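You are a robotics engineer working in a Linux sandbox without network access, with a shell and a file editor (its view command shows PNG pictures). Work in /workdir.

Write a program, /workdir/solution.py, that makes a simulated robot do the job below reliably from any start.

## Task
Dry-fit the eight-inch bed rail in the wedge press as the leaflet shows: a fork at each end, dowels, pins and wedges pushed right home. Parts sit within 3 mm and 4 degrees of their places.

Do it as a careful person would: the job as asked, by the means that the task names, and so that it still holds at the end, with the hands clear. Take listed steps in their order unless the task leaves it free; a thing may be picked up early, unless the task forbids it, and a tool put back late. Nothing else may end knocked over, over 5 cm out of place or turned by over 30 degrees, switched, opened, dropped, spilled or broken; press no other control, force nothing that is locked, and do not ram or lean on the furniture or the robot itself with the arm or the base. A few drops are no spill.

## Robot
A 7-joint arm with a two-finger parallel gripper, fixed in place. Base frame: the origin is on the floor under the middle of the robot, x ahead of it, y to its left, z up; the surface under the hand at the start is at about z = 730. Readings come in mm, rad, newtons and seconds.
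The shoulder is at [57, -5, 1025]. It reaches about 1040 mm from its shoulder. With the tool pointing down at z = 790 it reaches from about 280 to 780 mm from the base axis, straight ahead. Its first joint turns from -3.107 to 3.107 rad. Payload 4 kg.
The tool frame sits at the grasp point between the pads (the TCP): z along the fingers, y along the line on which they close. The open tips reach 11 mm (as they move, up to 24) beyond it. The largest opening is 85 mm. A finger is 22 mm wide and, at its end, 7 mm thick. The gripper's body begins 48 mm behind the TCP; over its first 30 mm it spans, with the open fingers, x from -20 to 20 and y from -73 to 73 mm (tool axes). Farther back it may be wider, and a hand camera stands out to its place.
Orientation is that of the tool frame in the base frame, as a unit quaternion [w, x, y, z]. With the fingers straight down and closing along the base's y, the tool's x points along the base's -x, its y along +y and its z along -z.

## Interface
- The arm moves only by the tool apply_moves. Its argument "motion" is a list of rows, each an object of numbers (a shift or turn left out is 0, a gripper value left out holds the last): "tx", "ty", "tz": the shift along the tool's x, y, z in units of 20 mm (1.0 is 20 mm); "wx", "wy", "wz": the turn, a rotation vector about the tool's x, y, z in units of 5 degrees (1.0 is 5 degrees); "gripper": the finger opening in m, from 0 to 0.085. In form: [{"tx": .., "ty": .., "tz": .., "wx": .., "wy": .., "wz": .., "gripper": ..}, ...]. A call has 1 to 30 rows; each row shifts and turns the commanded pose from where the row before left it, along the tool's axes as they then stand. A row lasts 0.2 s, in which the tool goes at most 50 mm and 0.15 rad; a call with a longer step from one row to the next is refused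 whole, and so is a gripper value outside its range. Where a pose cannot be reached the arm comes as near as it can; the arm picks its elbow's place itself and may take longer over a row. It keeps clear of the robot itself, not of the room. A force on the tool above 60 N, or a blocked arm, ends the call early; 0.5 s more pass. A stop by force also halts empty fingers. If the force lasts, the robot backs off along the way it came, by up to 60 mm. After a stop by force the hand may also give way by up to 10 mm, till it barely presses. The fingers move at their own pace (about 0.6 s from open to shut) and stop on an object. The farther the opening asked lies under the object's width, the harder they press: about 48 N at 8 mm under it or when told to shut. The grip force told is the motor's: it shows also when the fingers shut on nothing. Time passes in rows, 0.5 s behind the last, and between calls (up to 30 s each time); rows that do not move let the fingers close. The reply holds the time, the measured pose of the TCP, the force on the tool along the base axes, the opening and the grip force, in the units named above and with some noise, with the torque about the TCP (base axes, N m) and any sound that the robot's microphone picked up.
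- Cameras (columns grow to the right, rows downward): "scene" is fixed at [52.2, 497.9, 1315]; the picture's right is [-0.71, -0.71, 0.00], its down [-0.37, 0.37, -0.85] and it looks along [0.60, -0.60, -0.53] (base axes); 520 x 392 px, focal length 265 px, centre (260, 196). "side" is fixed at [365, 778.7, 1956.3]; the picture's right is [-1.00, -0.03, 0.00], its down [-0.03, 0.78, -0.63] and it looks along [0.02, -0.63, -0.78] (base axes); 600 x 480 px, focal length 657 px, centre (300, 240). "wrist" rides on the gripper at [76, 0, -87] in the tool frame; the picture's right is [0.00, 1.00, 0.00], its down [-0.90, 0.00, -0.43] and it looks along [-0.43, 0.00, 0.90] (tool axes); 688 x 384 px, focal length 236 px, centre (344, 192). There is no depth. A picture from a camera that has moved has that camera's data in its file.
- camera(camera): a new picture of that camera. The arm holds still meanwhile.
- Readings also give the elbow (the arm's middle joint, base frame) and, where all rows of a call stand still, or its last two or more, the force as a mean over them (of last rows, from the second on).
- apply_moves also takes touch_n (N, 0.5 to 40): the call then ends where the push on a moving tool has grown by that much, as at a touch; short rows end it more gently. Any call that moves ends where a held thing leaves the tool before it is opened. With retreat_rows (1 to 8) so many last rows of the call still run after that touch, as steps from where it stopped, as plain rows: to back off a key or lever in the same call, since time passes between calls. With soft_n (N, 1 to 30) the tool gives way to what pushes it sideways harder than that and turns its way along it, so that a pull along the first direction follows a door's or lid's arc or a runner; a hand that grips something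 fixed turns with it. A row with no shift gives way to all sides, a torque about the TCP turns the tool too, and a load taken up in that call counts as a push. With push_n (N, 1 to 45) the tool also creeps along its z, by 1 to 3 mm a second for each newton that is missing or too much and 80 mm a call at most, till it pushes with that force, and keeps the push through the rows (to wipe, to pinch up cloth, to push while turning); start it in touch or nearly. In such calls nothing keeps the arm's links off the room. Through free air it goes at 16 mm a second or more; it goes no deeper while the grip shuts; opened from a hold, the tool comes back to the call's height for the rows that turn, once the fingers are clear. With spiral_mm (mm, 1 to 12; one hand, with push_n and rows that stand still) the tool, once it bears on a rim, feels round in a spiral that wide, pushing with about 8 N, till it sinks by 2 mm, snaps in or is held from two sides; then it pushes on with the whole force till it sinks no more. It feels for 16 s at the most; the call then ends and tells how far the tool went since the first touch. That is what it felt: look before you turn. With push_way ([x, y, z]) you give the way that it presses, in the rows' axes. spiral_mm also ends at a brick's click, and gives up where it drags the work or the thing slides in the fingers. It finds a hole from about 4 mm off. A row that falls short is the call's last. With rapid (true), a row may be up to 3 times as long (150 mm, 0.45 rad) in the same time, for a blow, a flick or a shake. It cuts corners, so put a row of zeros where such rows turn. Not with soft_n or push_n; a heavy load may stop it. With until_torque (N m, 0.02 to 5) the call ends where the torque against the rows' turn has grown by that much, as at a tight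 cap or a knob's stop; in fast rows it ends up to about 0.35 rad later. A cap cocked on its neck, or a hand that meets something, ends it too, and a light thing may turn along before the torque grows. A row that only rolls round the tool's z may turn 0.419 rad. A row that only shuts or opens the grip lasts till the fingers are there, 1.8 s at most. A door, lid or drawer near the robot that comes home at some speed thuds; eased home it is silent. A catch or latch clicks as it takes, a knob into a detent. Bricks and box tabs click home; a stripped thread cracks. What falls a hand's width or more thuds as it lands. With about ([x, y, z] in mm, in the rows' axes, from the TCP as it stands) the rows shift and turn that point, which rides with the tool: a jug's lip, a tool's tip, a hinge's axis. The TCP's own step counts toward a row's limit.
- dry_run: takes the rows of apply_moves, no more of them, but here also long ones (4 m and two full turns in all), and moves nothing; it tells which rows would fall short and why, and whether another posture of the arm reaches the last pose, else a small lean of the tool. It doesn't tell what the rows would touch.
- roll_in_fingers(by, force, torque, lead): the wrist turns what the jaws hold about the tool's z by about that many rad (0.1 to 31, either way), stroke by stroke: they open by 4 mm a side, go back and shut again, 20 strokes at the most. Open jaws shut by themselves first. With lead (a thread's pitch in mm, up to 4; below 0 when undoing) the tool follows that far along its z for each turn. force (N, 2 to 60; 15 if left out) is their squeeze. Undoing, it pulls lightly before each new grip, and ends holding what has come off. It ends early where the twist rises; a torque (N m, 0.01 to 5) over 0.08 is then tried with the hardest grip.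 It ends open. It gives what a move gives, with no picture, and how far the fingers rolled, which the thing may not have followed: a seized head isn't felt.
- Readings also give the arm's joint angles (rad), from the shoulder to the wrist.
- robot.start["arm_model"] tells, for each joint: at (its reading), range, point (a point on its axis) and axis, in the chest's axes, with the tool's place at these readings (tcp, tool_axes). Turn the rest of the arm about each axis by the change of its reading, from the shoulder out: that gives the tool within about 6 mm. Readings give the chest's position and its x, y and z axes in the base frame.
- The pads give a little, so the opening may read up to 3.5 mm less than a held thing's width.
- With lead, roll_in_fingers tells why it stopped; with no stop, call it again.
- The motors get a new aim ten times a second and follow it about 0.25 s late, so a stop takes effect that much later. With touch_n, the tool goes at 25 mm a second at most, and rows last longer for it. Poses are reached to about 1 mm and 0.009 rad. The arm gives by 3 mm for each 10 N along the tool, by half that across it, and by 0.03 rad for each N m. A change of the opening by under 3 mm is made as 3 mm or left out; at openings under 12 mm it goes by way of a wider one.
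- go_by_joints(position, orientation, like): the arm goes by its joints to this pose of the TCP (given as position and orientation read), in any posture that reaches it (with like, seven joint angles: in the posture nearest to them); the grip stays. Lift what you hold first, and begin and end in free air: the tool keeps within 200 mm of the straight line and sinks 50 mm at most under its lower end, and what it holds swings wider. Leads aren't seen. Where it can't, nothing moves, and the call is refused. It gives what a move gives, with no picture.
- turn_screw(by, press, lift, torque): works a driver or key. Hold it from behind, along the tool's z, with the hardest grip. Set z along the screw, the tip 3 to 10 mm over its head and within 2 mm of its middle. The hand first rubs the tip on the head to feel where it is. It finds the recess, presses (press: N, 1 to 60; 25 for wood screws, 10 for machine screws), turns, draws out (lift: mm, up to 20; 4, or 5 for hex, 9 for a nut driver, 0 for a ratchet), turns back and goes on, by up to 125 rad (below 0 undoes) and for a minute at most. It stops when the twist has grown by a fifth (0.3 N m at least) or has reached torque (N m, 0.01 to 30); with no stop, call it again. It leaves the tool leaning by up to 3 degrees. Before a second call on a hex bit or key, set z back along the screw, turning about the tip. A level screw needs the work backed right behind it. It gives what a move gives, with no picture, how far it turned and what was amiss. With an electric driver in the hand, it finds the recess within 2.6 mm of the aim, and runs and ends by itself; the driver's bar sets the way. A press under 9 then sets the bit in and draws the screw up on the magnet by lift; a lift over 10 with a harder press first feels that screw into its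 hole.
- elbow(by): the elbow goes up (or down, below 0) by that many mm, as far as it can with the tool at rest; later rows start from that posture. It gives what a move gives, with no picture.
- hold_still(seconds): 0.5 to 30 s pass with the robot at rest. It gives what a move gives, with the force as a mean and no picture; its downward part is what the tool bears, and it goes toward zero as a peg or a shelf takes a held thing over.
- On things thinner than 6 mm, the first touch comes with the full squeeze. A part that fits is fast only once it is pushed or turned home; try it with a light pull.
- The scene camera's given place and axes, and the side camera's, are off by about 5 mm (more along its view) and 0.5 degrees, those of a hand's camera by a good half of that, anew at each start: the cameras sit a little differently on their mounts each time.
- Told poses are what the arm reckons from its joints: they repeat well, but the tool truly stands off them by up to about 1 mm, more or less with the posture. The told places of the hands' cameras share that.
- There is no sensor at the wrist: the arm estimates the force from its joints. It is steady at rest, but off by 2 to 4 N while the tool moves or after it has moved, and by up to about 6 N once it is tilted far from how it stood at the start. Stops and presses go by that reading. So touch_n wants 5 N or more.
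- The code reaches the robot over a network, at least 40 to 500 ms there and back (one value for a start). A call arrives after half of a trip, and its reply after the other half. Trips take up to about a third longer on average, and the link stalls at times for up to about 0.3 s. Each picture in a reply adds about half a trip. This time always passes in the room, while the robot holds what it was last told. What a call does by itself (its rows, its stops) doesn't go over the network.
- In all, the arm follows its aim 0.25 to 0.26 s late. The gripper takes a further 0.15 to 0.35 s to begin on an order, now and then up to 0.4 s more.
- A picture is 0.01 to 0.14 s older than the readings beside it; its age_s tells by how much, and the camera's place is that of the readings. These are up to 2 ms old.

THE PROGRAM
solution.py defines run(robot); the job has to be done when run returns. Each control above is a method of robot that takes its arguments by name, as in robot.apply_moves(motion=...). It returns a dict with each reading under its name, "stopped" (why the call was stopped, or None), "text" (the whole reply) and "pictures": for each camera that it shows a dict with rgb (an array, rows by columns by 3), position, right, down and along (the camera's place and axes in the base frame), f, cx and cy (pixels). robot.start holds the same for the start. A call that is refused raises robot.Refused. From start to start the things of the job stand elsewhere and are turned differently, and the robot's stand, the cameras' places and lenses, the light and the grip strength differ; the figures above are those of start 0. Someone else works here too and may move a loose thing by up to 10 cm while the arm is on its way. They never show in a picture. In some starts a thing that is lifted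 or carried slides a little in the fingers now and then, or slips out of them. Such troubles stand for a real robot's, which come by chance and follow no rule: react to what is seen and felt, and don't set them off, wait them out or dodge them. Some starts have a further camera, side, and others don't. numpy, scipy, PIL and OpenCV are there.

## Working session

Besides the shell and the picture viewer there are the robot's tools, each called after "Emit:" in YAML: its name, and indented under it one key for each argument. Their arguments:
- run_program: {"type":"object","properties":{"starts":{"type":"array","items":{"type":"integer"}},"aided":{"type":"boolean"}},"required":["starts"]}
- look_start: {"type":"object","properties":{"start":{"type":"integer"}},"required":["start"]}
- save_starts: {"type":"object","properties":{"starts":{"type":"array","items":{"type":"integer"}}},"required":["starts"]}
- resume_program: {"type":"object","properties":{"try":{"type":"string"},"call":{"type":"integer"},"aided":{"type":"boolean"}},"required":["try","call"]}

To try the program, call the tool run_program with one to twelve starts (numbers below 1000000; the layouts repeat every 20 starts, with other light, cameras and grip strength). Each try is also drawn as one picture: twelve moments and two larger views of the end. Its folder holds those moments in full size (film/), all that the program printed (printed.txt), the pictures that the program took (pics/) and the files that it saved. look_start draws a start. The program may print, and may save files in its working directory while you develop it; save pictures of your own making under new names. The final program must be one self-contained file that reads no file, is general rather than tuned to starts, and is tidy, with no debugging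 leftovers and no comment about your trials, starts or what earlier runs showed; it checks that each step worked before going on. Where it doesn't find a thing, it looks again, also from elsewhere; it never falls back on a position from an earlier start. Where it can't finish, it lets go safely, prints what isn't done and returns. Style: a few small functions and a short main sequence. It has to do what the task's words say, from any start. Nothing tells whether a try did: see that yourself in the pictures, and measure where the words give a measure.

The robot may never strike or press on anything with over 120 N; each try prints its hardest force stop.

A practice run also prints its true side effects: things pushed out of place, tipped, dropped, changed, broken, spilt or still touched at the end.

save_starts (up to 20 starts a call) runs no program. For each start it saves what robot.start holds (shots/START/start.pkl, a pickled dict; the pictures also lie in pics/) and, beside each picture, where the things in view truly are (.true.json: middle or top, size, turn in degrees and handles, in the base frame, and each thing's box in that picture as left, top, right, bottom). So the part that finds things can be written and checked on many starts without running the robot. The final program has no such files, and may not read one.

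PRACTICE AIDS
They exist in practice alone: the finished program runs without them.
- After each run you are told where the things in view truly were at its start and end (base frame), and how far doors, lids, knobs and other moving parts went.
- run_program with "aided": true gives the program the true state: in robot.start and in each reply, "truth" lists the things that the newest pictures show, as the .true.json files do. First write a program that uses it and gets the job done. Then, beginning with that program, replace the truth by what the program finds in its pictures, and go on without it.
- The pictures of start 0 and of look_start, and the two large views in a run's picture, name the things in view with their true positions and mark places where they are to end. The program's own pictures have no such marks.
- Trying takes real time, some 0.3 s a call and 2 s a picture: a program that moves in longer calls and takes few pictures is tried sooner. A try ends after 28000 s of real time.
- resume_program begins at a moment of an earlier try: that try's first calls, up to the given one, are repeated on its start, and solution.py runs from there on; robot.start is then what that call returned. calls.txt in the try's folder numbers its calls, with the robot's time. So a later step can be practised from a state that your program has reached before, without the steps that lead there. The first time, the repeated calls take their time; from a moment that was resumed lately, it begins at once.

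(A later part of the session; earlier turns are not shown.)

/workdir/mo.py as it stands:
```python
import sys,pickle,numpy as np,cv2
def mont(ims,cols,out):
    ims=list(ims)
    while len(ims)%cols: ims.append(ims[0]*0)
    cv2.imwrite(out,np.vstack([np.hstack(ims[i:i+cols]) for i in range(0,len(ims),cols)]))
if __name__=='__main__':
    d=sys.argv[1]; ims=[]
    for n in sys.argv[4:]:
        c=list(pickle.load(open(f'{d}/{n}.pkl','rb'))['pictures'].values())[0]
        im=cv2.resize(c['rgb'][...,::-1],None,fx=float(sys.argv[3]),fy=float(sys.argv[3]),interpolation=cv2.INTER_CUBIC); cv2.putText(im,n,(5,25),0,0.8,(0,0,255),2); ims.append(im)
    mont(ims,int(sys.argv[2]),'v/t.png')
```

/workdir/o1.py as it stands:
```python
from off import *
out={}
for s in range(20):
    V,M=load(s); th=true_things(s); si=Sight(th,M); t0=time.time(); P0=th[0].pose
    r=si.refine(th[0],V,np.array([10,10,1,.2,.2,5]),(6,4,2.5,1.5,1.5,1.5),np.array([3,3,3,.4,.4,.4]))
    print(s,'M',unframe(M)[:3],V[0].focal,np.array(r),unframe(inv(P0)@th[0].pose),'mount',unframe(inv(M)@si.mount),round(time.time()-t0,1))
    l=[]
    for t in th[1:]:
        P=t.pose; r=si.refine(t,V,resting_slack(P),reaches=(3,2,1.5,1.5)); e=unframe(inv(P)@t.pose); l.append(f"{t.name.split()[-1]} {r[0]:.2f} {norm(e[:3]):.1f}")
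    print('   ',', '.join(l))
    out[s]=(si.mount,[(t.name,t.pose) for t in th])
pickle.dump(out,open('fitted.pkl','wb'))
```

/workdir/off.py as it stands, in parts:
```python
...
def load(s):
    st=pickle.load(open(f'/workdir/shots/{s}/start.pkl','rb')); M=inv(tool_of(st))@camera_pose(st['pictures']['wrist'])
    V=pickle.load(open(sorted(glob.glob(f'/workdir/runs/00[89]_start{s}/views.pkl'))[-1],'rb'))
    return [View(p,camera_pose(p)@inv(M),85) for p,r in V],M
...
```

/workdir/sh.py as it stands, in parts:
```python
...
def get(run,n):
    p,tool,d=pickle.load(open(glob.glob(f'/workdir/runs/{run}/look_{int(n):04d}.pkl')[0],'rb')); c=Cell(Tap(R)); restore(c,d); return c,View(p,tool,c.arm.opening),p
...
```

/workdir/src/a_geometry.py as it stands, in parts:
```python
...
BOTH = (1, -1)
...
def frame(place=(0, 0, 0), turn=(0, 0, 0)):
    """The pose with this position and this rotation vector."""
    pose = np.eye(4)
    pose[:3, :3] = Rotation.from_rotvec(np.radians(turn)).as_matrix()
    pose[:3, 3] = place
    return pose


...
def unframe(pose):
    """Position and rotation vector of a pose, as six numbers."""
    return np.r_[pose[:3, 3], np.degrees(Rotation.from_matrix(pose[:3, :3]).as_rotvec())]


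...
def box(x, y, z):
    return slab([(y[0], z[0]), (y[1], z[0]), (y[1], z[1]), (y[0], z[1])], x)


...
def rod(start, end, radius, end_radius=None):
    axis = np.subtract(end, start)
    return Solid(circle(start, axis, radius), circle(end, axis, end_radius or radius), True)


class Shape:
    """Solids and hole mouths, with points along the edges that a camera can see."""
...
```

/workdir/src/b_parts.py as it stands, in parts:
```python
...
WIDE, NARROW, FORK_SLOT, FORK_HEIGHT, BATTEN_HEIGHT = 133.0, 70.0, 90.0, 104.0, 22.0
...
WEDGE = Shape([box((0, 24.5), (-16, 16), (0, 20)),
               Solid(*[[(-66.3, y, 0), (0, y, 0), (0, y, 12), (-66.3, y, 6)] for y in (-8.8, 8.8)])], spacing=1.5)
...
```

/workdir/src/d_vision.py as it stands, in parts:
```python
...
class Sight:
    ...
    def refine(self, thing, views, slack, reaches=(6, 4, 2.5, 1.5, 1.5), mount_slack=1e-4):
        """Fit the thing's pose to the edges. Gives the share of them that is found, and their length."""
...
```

View /workdir/v/leaf11.png

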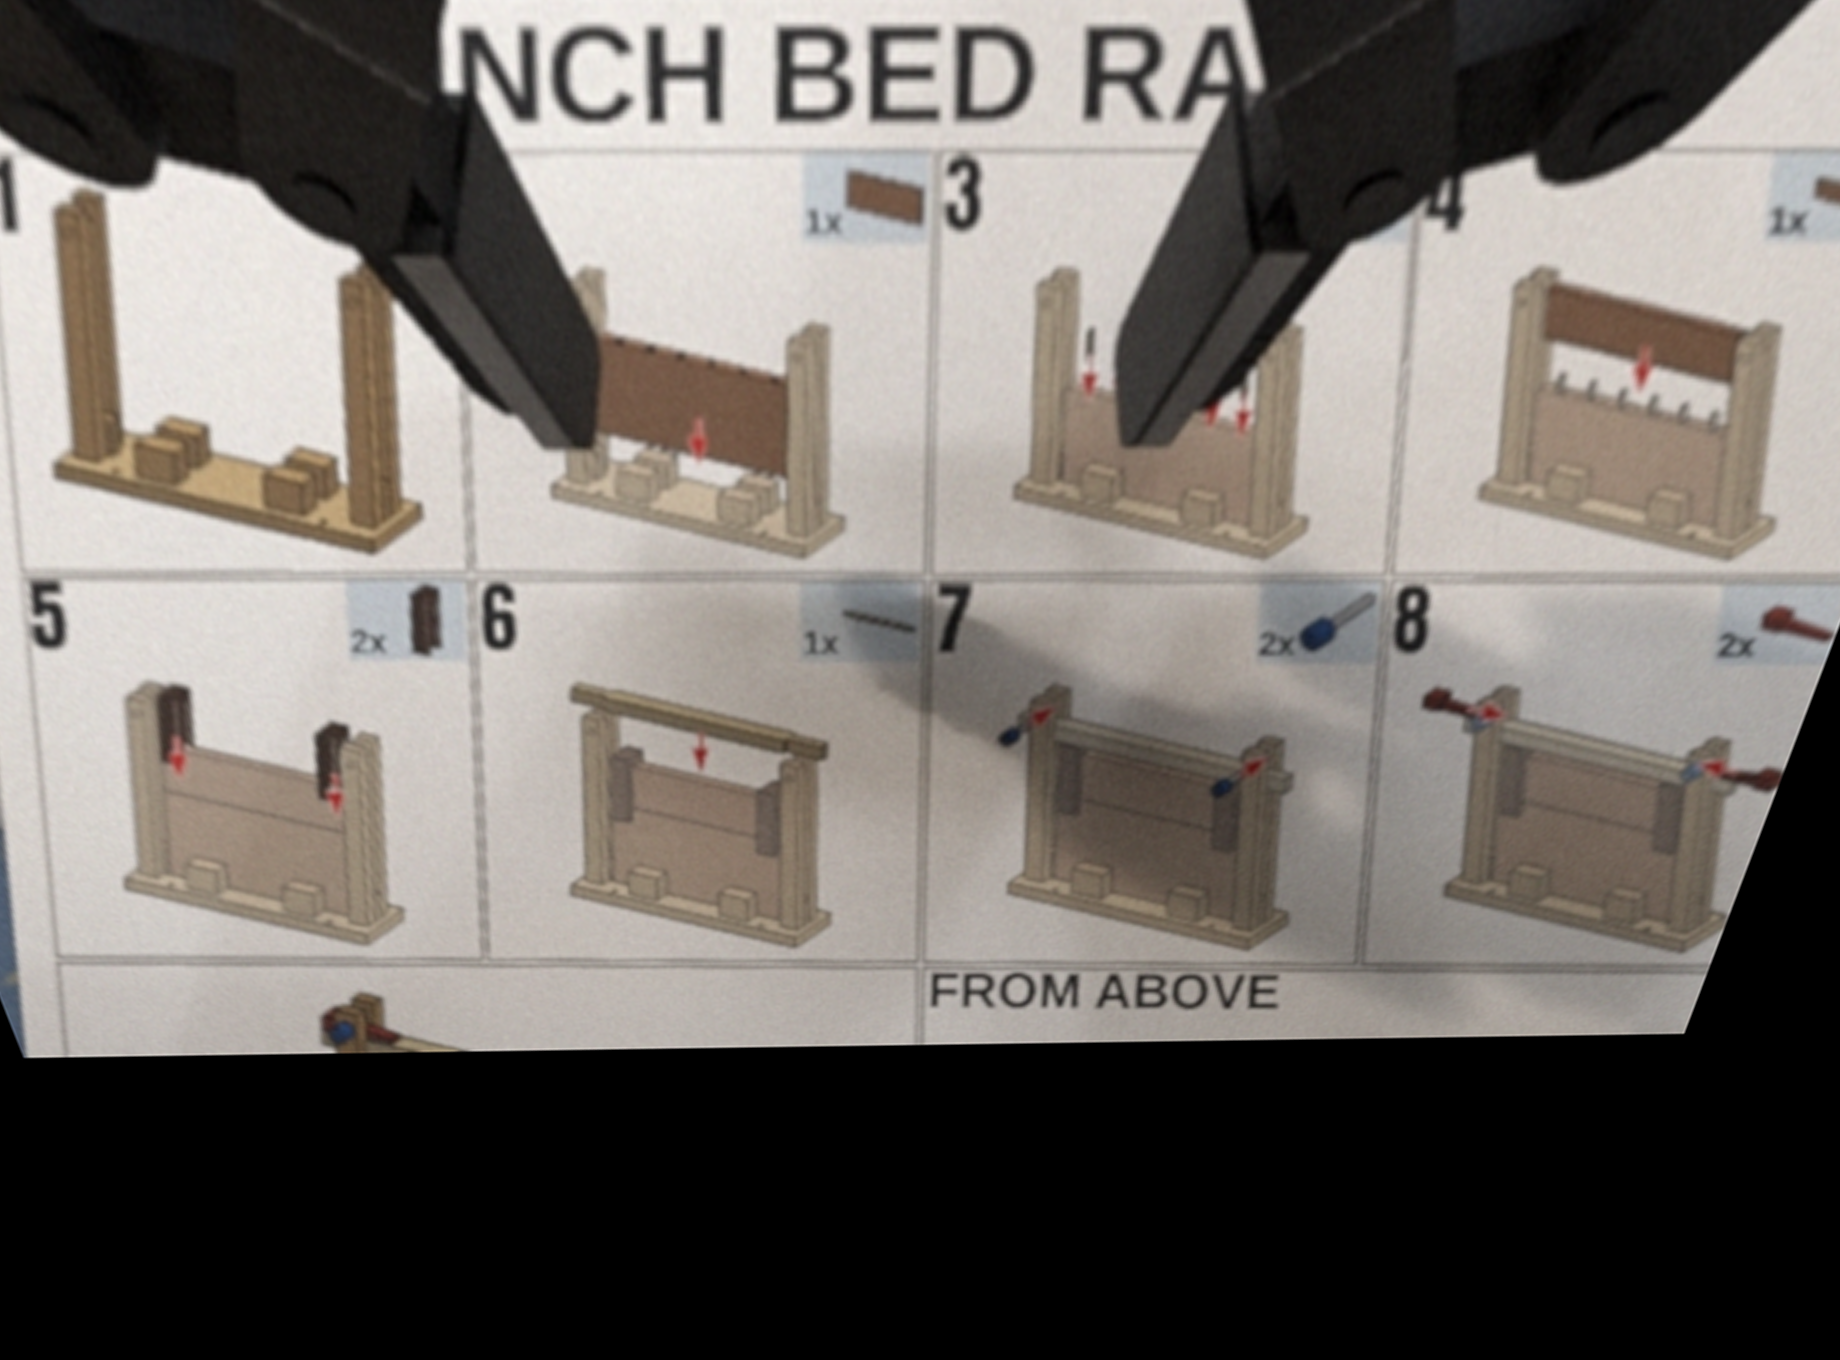

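```bash
cd /workdir; python -c "
import cv2,numpy as np
a=cv2.imread('v/leaf20.png')[880:1330,0:920]; b=cv2.imread('v/leaf22.png')[880:1330,900:1820]
cv2.imwrite('v/t.png',cv2.resize(np.hstack([a,b]),None,fx=1.1,fy=1.1))"
```

```text
(no output)
```

View /workdir/v/t.png

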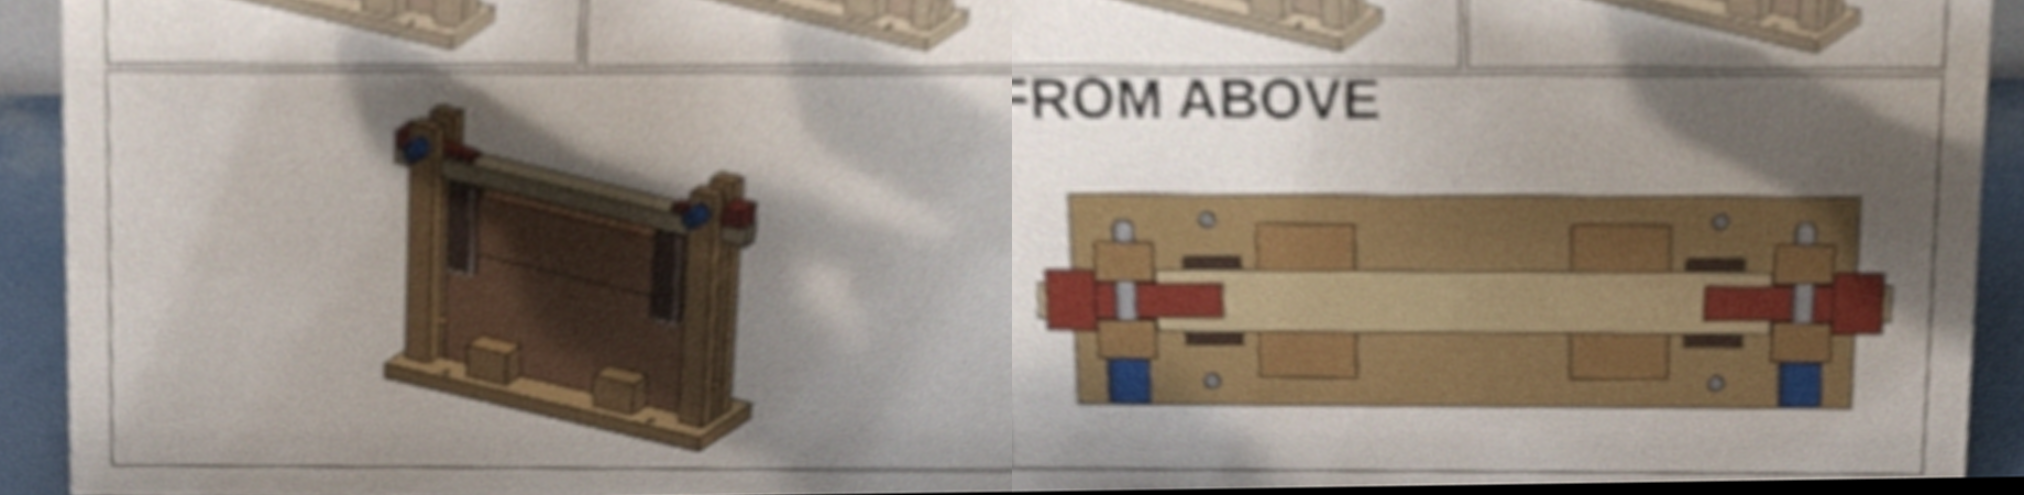

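```bash
cd /workdir; python sh.py 015_start0 6 4 294,170,394,300 211 224 224r 96; cp v/t.png v/t1.png; python sh.py 017_start0 3 2 214,130,474,384 337 337r; python -c "
import cv2,numpy as np
a=cv2.imread('v/t1.png');b=cv2.imread('v/t.png'); w=max(a.shape[1],b.shape[1])
f=lambda i:np.pad(i,((0,0),(0,w-i.shape[1]),(0,0)))
cv2.imwrite('v/t.png',cv2.resize(np.vstack([f(a),f(b)]),None,fx=0.75,fy=0.75,interpolation=cv2.INTER_AREA))"
```

```text
(no output)
```

View /workdir/v/t.png

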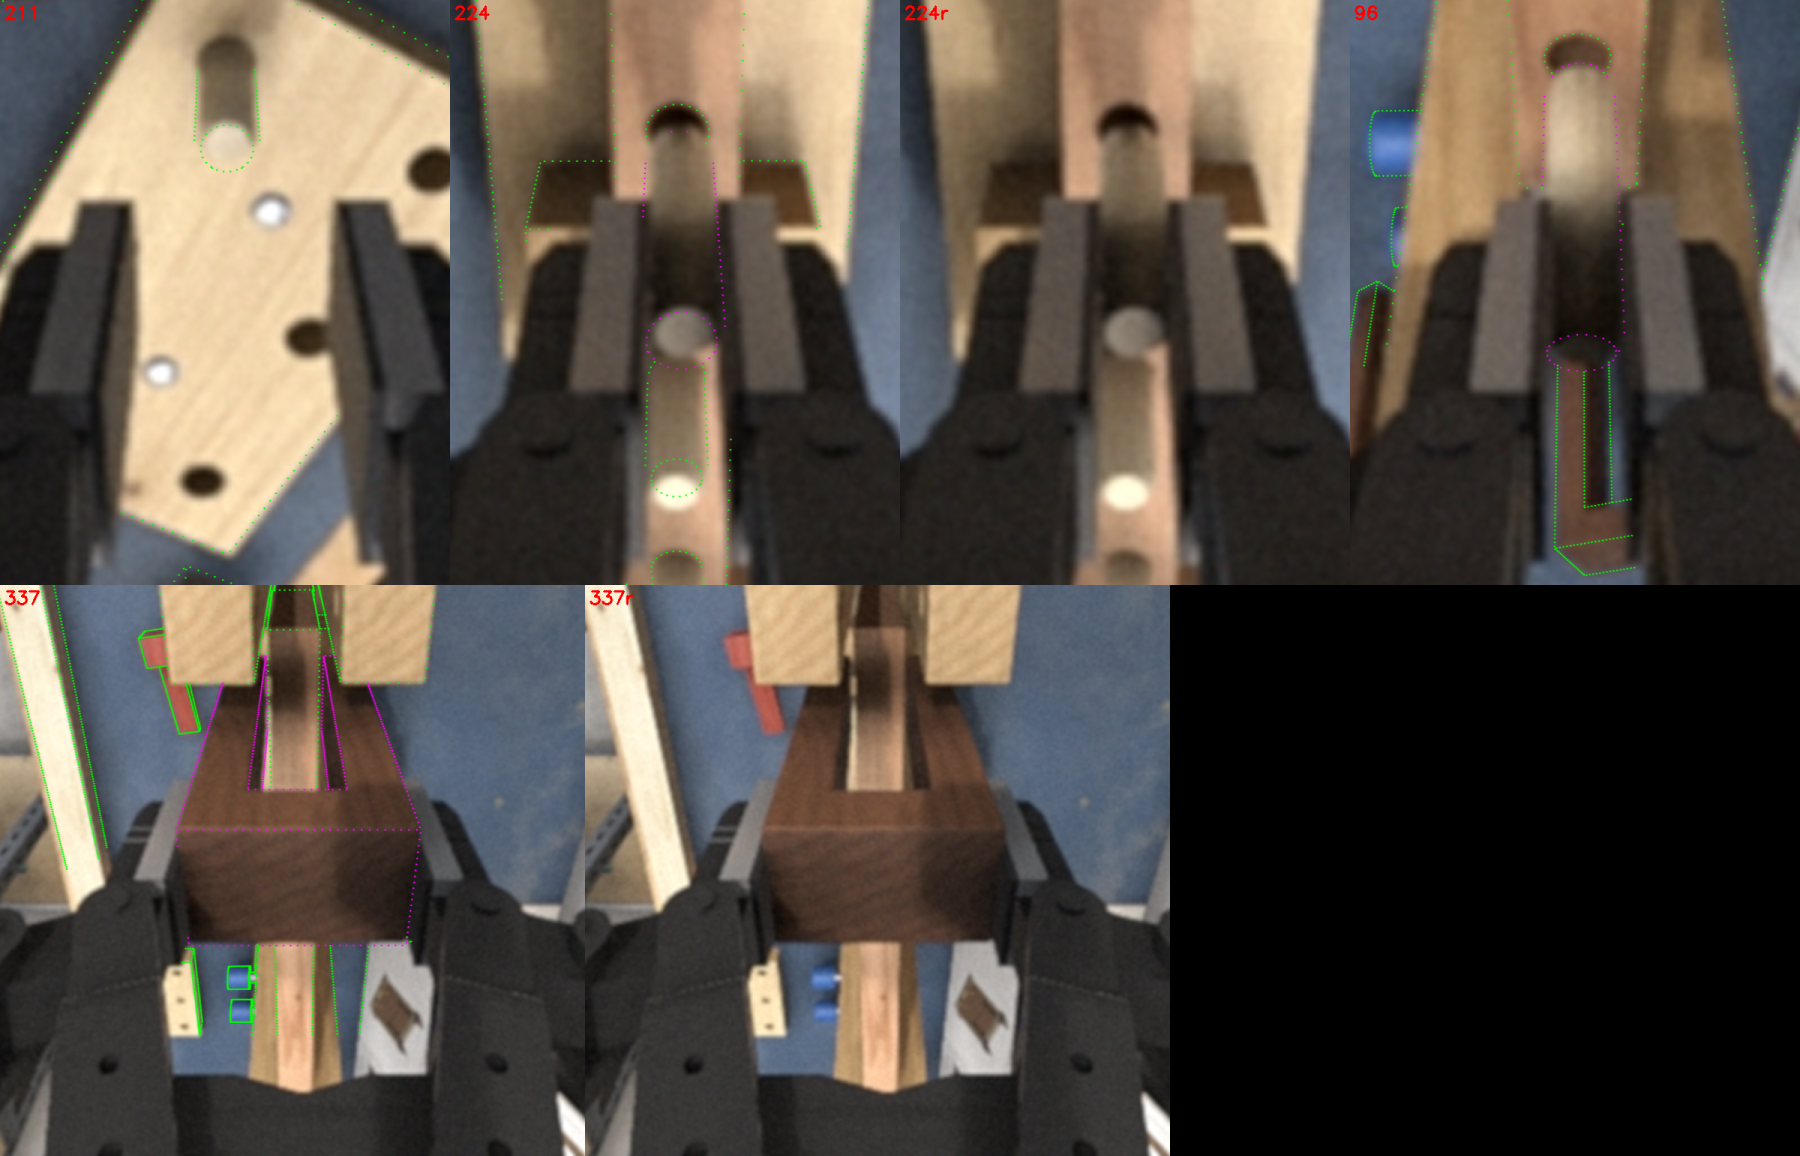

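```bash
cd /workdir; cat > o11.py <<'E'
from sh import *
from scipy.optimize import minimize
import os
def looks(runs,name):
    out=[]
    for run in runs:
        for f in sorted(glob.glob(f'runs/{run}/look_*.pkl')):
            n=int(f[-8:-4]); d=pickle.load(open(f,'rb'))[2]
            if any(t['grip'] is not None for t in d['things']):
                c,v,p=get(run,n)
                if c.held.name==name: out.append((c,v))
    return out
def score(L,shape,slack,pr=False):
    r=[]
    for c,v in L:
        t=c.held; g=t.grip; t.shape=shape
        sh,ln=c.sight.refine(t,[v],np.array(slack),(3,2.5,1.5,1.5)); r.append(np.r_[sh,ln,unframe(frame(-shape.middle)@inv(g)@t.grip@frame(shape.middle))]); t.grip=g
    r=np.array(r)
    if pr: print('   mean',r.mean(0),'\n   std ',r.std(0))
    return r[:,0].mean()
def tune(name,runs,make,x0,steps,slack):
    L=looks(runs,name); print(name,len(L)); x=np.array(x0,float); best=score(L,make(*x),slack,True)
    for it in range(3):
        for i in range(len(x)):
            for sg in (1,-1):
                while True:
                    y=x.copy(); y[i]+=sg*steps[i]; s=score(L,make(*y),slack)
                    if s>best+0.002: x,best=y,s
                    else: break
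    print(' ->',x,best); score(L,make(*x),slack,True); score(L,make(*x),[2,0.5,3,0.01,2,0.1],True)
S=[0.3,0.4,0.3,0.01,0.1,0.1]
tune('dowel',['015_start0'],lambda r,e,h,z:Shape([rod((0,0,h),(0,0,44-h),r),rod((0,0,h),(0,0,z),r,e),rod((0,0,44-h),(0,0,44-z),r,e)],spacing=1.5),(4.7,3.6,3,0),(0.1,0.15,0.5,0.2),S)
tune('fork',['017_start0'],lambda x,y,s,t:Shape([box((-x,x),(-y,y),(FORK_SLOT,t))]+[box((-x,x),(b*s,b*y),(0,FORK_SLOT)) for b in BOTH],spacing=1.5),(15,23,10.5,104),(0.1,0.1,0.1,0.2),S)
tune('narrow board',['016_start0'],lambda y:Shape([box((-150,150),(-y,y),(0,70))]),(9.8,),(0.1,),S)
tune('pin',['017_start0'],lambda r,k,l:Shape([rod((0,0,0),(l,0,0),k),rod((0,0,0),(-69,0,0),r),rod((-69,0,0),(-72.5,0,0),r,3)],spacing=1.5),(4.8,10.8,23),(0.1,0.1,0.3),S)
tune('wedge',['018_start0'],lambda l,w,t:Shape([box((0,l),(-w,w),(0,t)),WEDGE.solids[1]],spacing=1.5),(24.5,16,20),(0.2,0.1,0.2),S)
E
python o11.py
```

```text
dowel 24
   mean [  0.48 133.37   0.12  -0.09  -0.09  -0.     0.     0.  ] 
   std  [ 0.06 16.14  0.12  0.19  0.08  0.    0.    0.  ]
 -> [4.6  3.15 3.   0.4 ] 0.626042215812609
   mean [  0.63 120.66   0.17  -0.12  -0.12  -0.     0.01   0.  ] 
   std  [ 0.1  17.99  0.15  0.14  0.13  0.    0.01  0.  ]
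   mean [  0.64 121.44   0.3   -0.12  -0.15  -0.    -0.11   0.  ] 
   std  [ 0.09 18.58  0.3   0.15  0.44  0.    0.4   0.  ]
fork 8
   mean [  0.56 728.48   0.03  -0.01  -0.18  -0.     0.01   0.  ] 
   std  [ 0.05 20.2   0.07  0.02  0.1   0.    0.01  0.  ]
 -> [ 14.7  23.1  10.6 104. ] 0.6337492896886606
   mean [  0.63 728.08  -0.03   0.    -0.13   0.    -0.     0.  ] 
   std  [ 0.07 19.88  0.05  0.02  0.08  0.    0.01  0.01]
   mean [  0.64 728.79  -0.     0.    -0.42   0.    -0.07   0.  ] 
   std  [ 0.06 20.42  0.06  0.02  0.11  0.    0.36  0.01]
narrow board 4
   mean [  0.9  634.72  -0.    -0.09  -0.65   0.     0.07   0.01] 
   std  [ 0.02 17.86  0.    0.1   0.07  0.    0.01  0.03]
 -> [9.7] 0.9199709030340202
   mean [  0.92 635.31   0.    -0.1   -0.25   0.     0.02   0.02] 
   std  [ 0.02 16.79  0.    0.1   0.07  0.    0.01  0.02]
   mean [  0.93 635.57  -0.    -0.11  -0.68   0.    -0.2    0.02] 
   std  [ 0.02 17.67  0.    0.11  0.18  0.    0.16  0.02]
pin 6
   mean [  0.54 595.28   0.     0.01  -0.02  -0.     0.     0.  ] 
   std  [0.05 1.42 0.16 0.22 0.06 0.   0.   0.01]
 -> [ 5.  10.6 22.1] 0.643184135427767
   mean [  0.64 591.6    0.05  -0.04   0.06  -0.    -0.    -0.  ] 
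   std  [0.05 1.69 0.18 0.28 0.06 0.   0.   0.08]
   mean [  0.64 591.58   0.01  -0.04   0.02  -0.    -0.25  -0.01] 
   std  [0.06 2.4  0.3  0.27 0.27 0.   0.58 0.07]
wedge 6
   mean [  0.61 417.73  -0.35  -0.01   0.05   0.    -0.03  -0.01] 
   std  [ 0.11 25.26  0.19  0.14  0.17  0.    0.02  0.02]
 -> [23.7 16.6 20.4] 0.8679075523762312
   mean [  0.87 339.48   0.14   0.04  -0.04  -0.     0.01   0.  ] 
   std  [0.03 2.69 0.17 0.19 0.08 0.   0.02 0.  ]
   mean [  0.86 340.32   0.27   0.05   0.09   0.    -0.01   0.  ] 
   std  [0.03 2.61 0.33 0.2  0.24 0.   0.14 0.01]
```

```bash
cd /workdir; cat o1.py | tail -8; cat off.py | head -30
```

```text
    r=si.refine(th[0],V,np.array([10,10,1,.2,.2,5]),(6,4,2.5,1.5,1.5,1.5),np.array([3,3,3,.4,.4,.4]))
    print(s,'M',unframe(M)[:3],V[0].focal,np.array(r),unframe(inv(P0)@th[0].pose),'mount',unframe(inv(M)@si.mount),round(time.time()-t0,1))
    l=[]
    for t in th[1:]:
        P=t.pose; r=si.refine(t,V,resting_slack(P),reaches=(3,2,1.5,1.5)); e=unframe(inv(P)@t.pose); l.append(f"{t.name.split()[-1]} {r[0]:.2f} {norm(e[:3]):.1f}")
    print('   ',', '.join(l))
    out[s]=(si.mount,[(t.name,t.pose) for t in th])
pickle.dump(out,open('fitted.pkl','wb'))
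import glob,pickle,json,time,sys
for f in sorted(glob.glob('/workdir/src/[a-d]_*.py')): exec(open(f).read())
from mo import mont
np.set_printoptions(precision=2,suppress=True,linewidth=200)
def true_press(things):
    b=[t for t in things if t['name']=='wide cherry board'][0]
    return frame((b['centre'][0],b['centre'][1],730),(0,0,b['yaw']+90))@shift(-361.2,-22,0)
def tool_of(r):
    T=frame(r['position']); T[:3,:3]=Rotation.from_quat(np.roll(r['orientation'],-1)).as_matrix(); return T
def truth(s):
    T={}
    for c in ('side','scene','wrist'):
        try:
            for t in json.load(open(f'/workdir/shots/{s}/pics/000_{c}.true.json'))['things']: T[(t['name'],tuple(t['centre']))]=t
        except FileNotFoundError: pass
    return list(T.values())
SH={'wide cherry board':WIDE_BOARD,'narrow cherry board':NARROW_BOARD,'shouldered batten':BATTEN,'walnut fork':FORK,'steel pin':PIN,'red wedge':WEDGE,'fluted dowel':DOWEL}
def true_pose(t):
    sh=SH[t['name']]; return frame(t['centre'],(0,0,t['yaw']+(-90 if sh is PIN else 0)))@frame(-sh.middle)
def load(s):
    st=pickle.load(open(f'/workdir/shots/{s}/start.pkl','rb')); M=inv(tool_of(st))@camera_pose(st['pictures']['wrist'])
    V=pickle.load(open(sorted(glob.glob(f'/workdir/runs/00[89]_start{s}/views.pkl'))[-1],'rb'))
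    return [View(p,camera_pose(p)@inv(M),85) for p,r in V],M
def true_things(s):
    tr=truth(s); P=true_press(tr)
    th=[Thing('press',PRESS,pose=P),Thing('block',DOWEL_BLOCK,pose=P@shift(-325.3,147.1)),Thing('cradle',PIN_CRADLE,pose=P@shift(-305.2,17))]
    for t in tr:
        T=true_pose(t)
        if t['name']=='steel pin' and T[:3,0]@P[:3,1]<0: T=frame(t['centre'],(0,0,t['yaw']+90))@frame(-PIN.middle)
        th.append(Thing(t['name'],SH[t['name']],pose=T))
```

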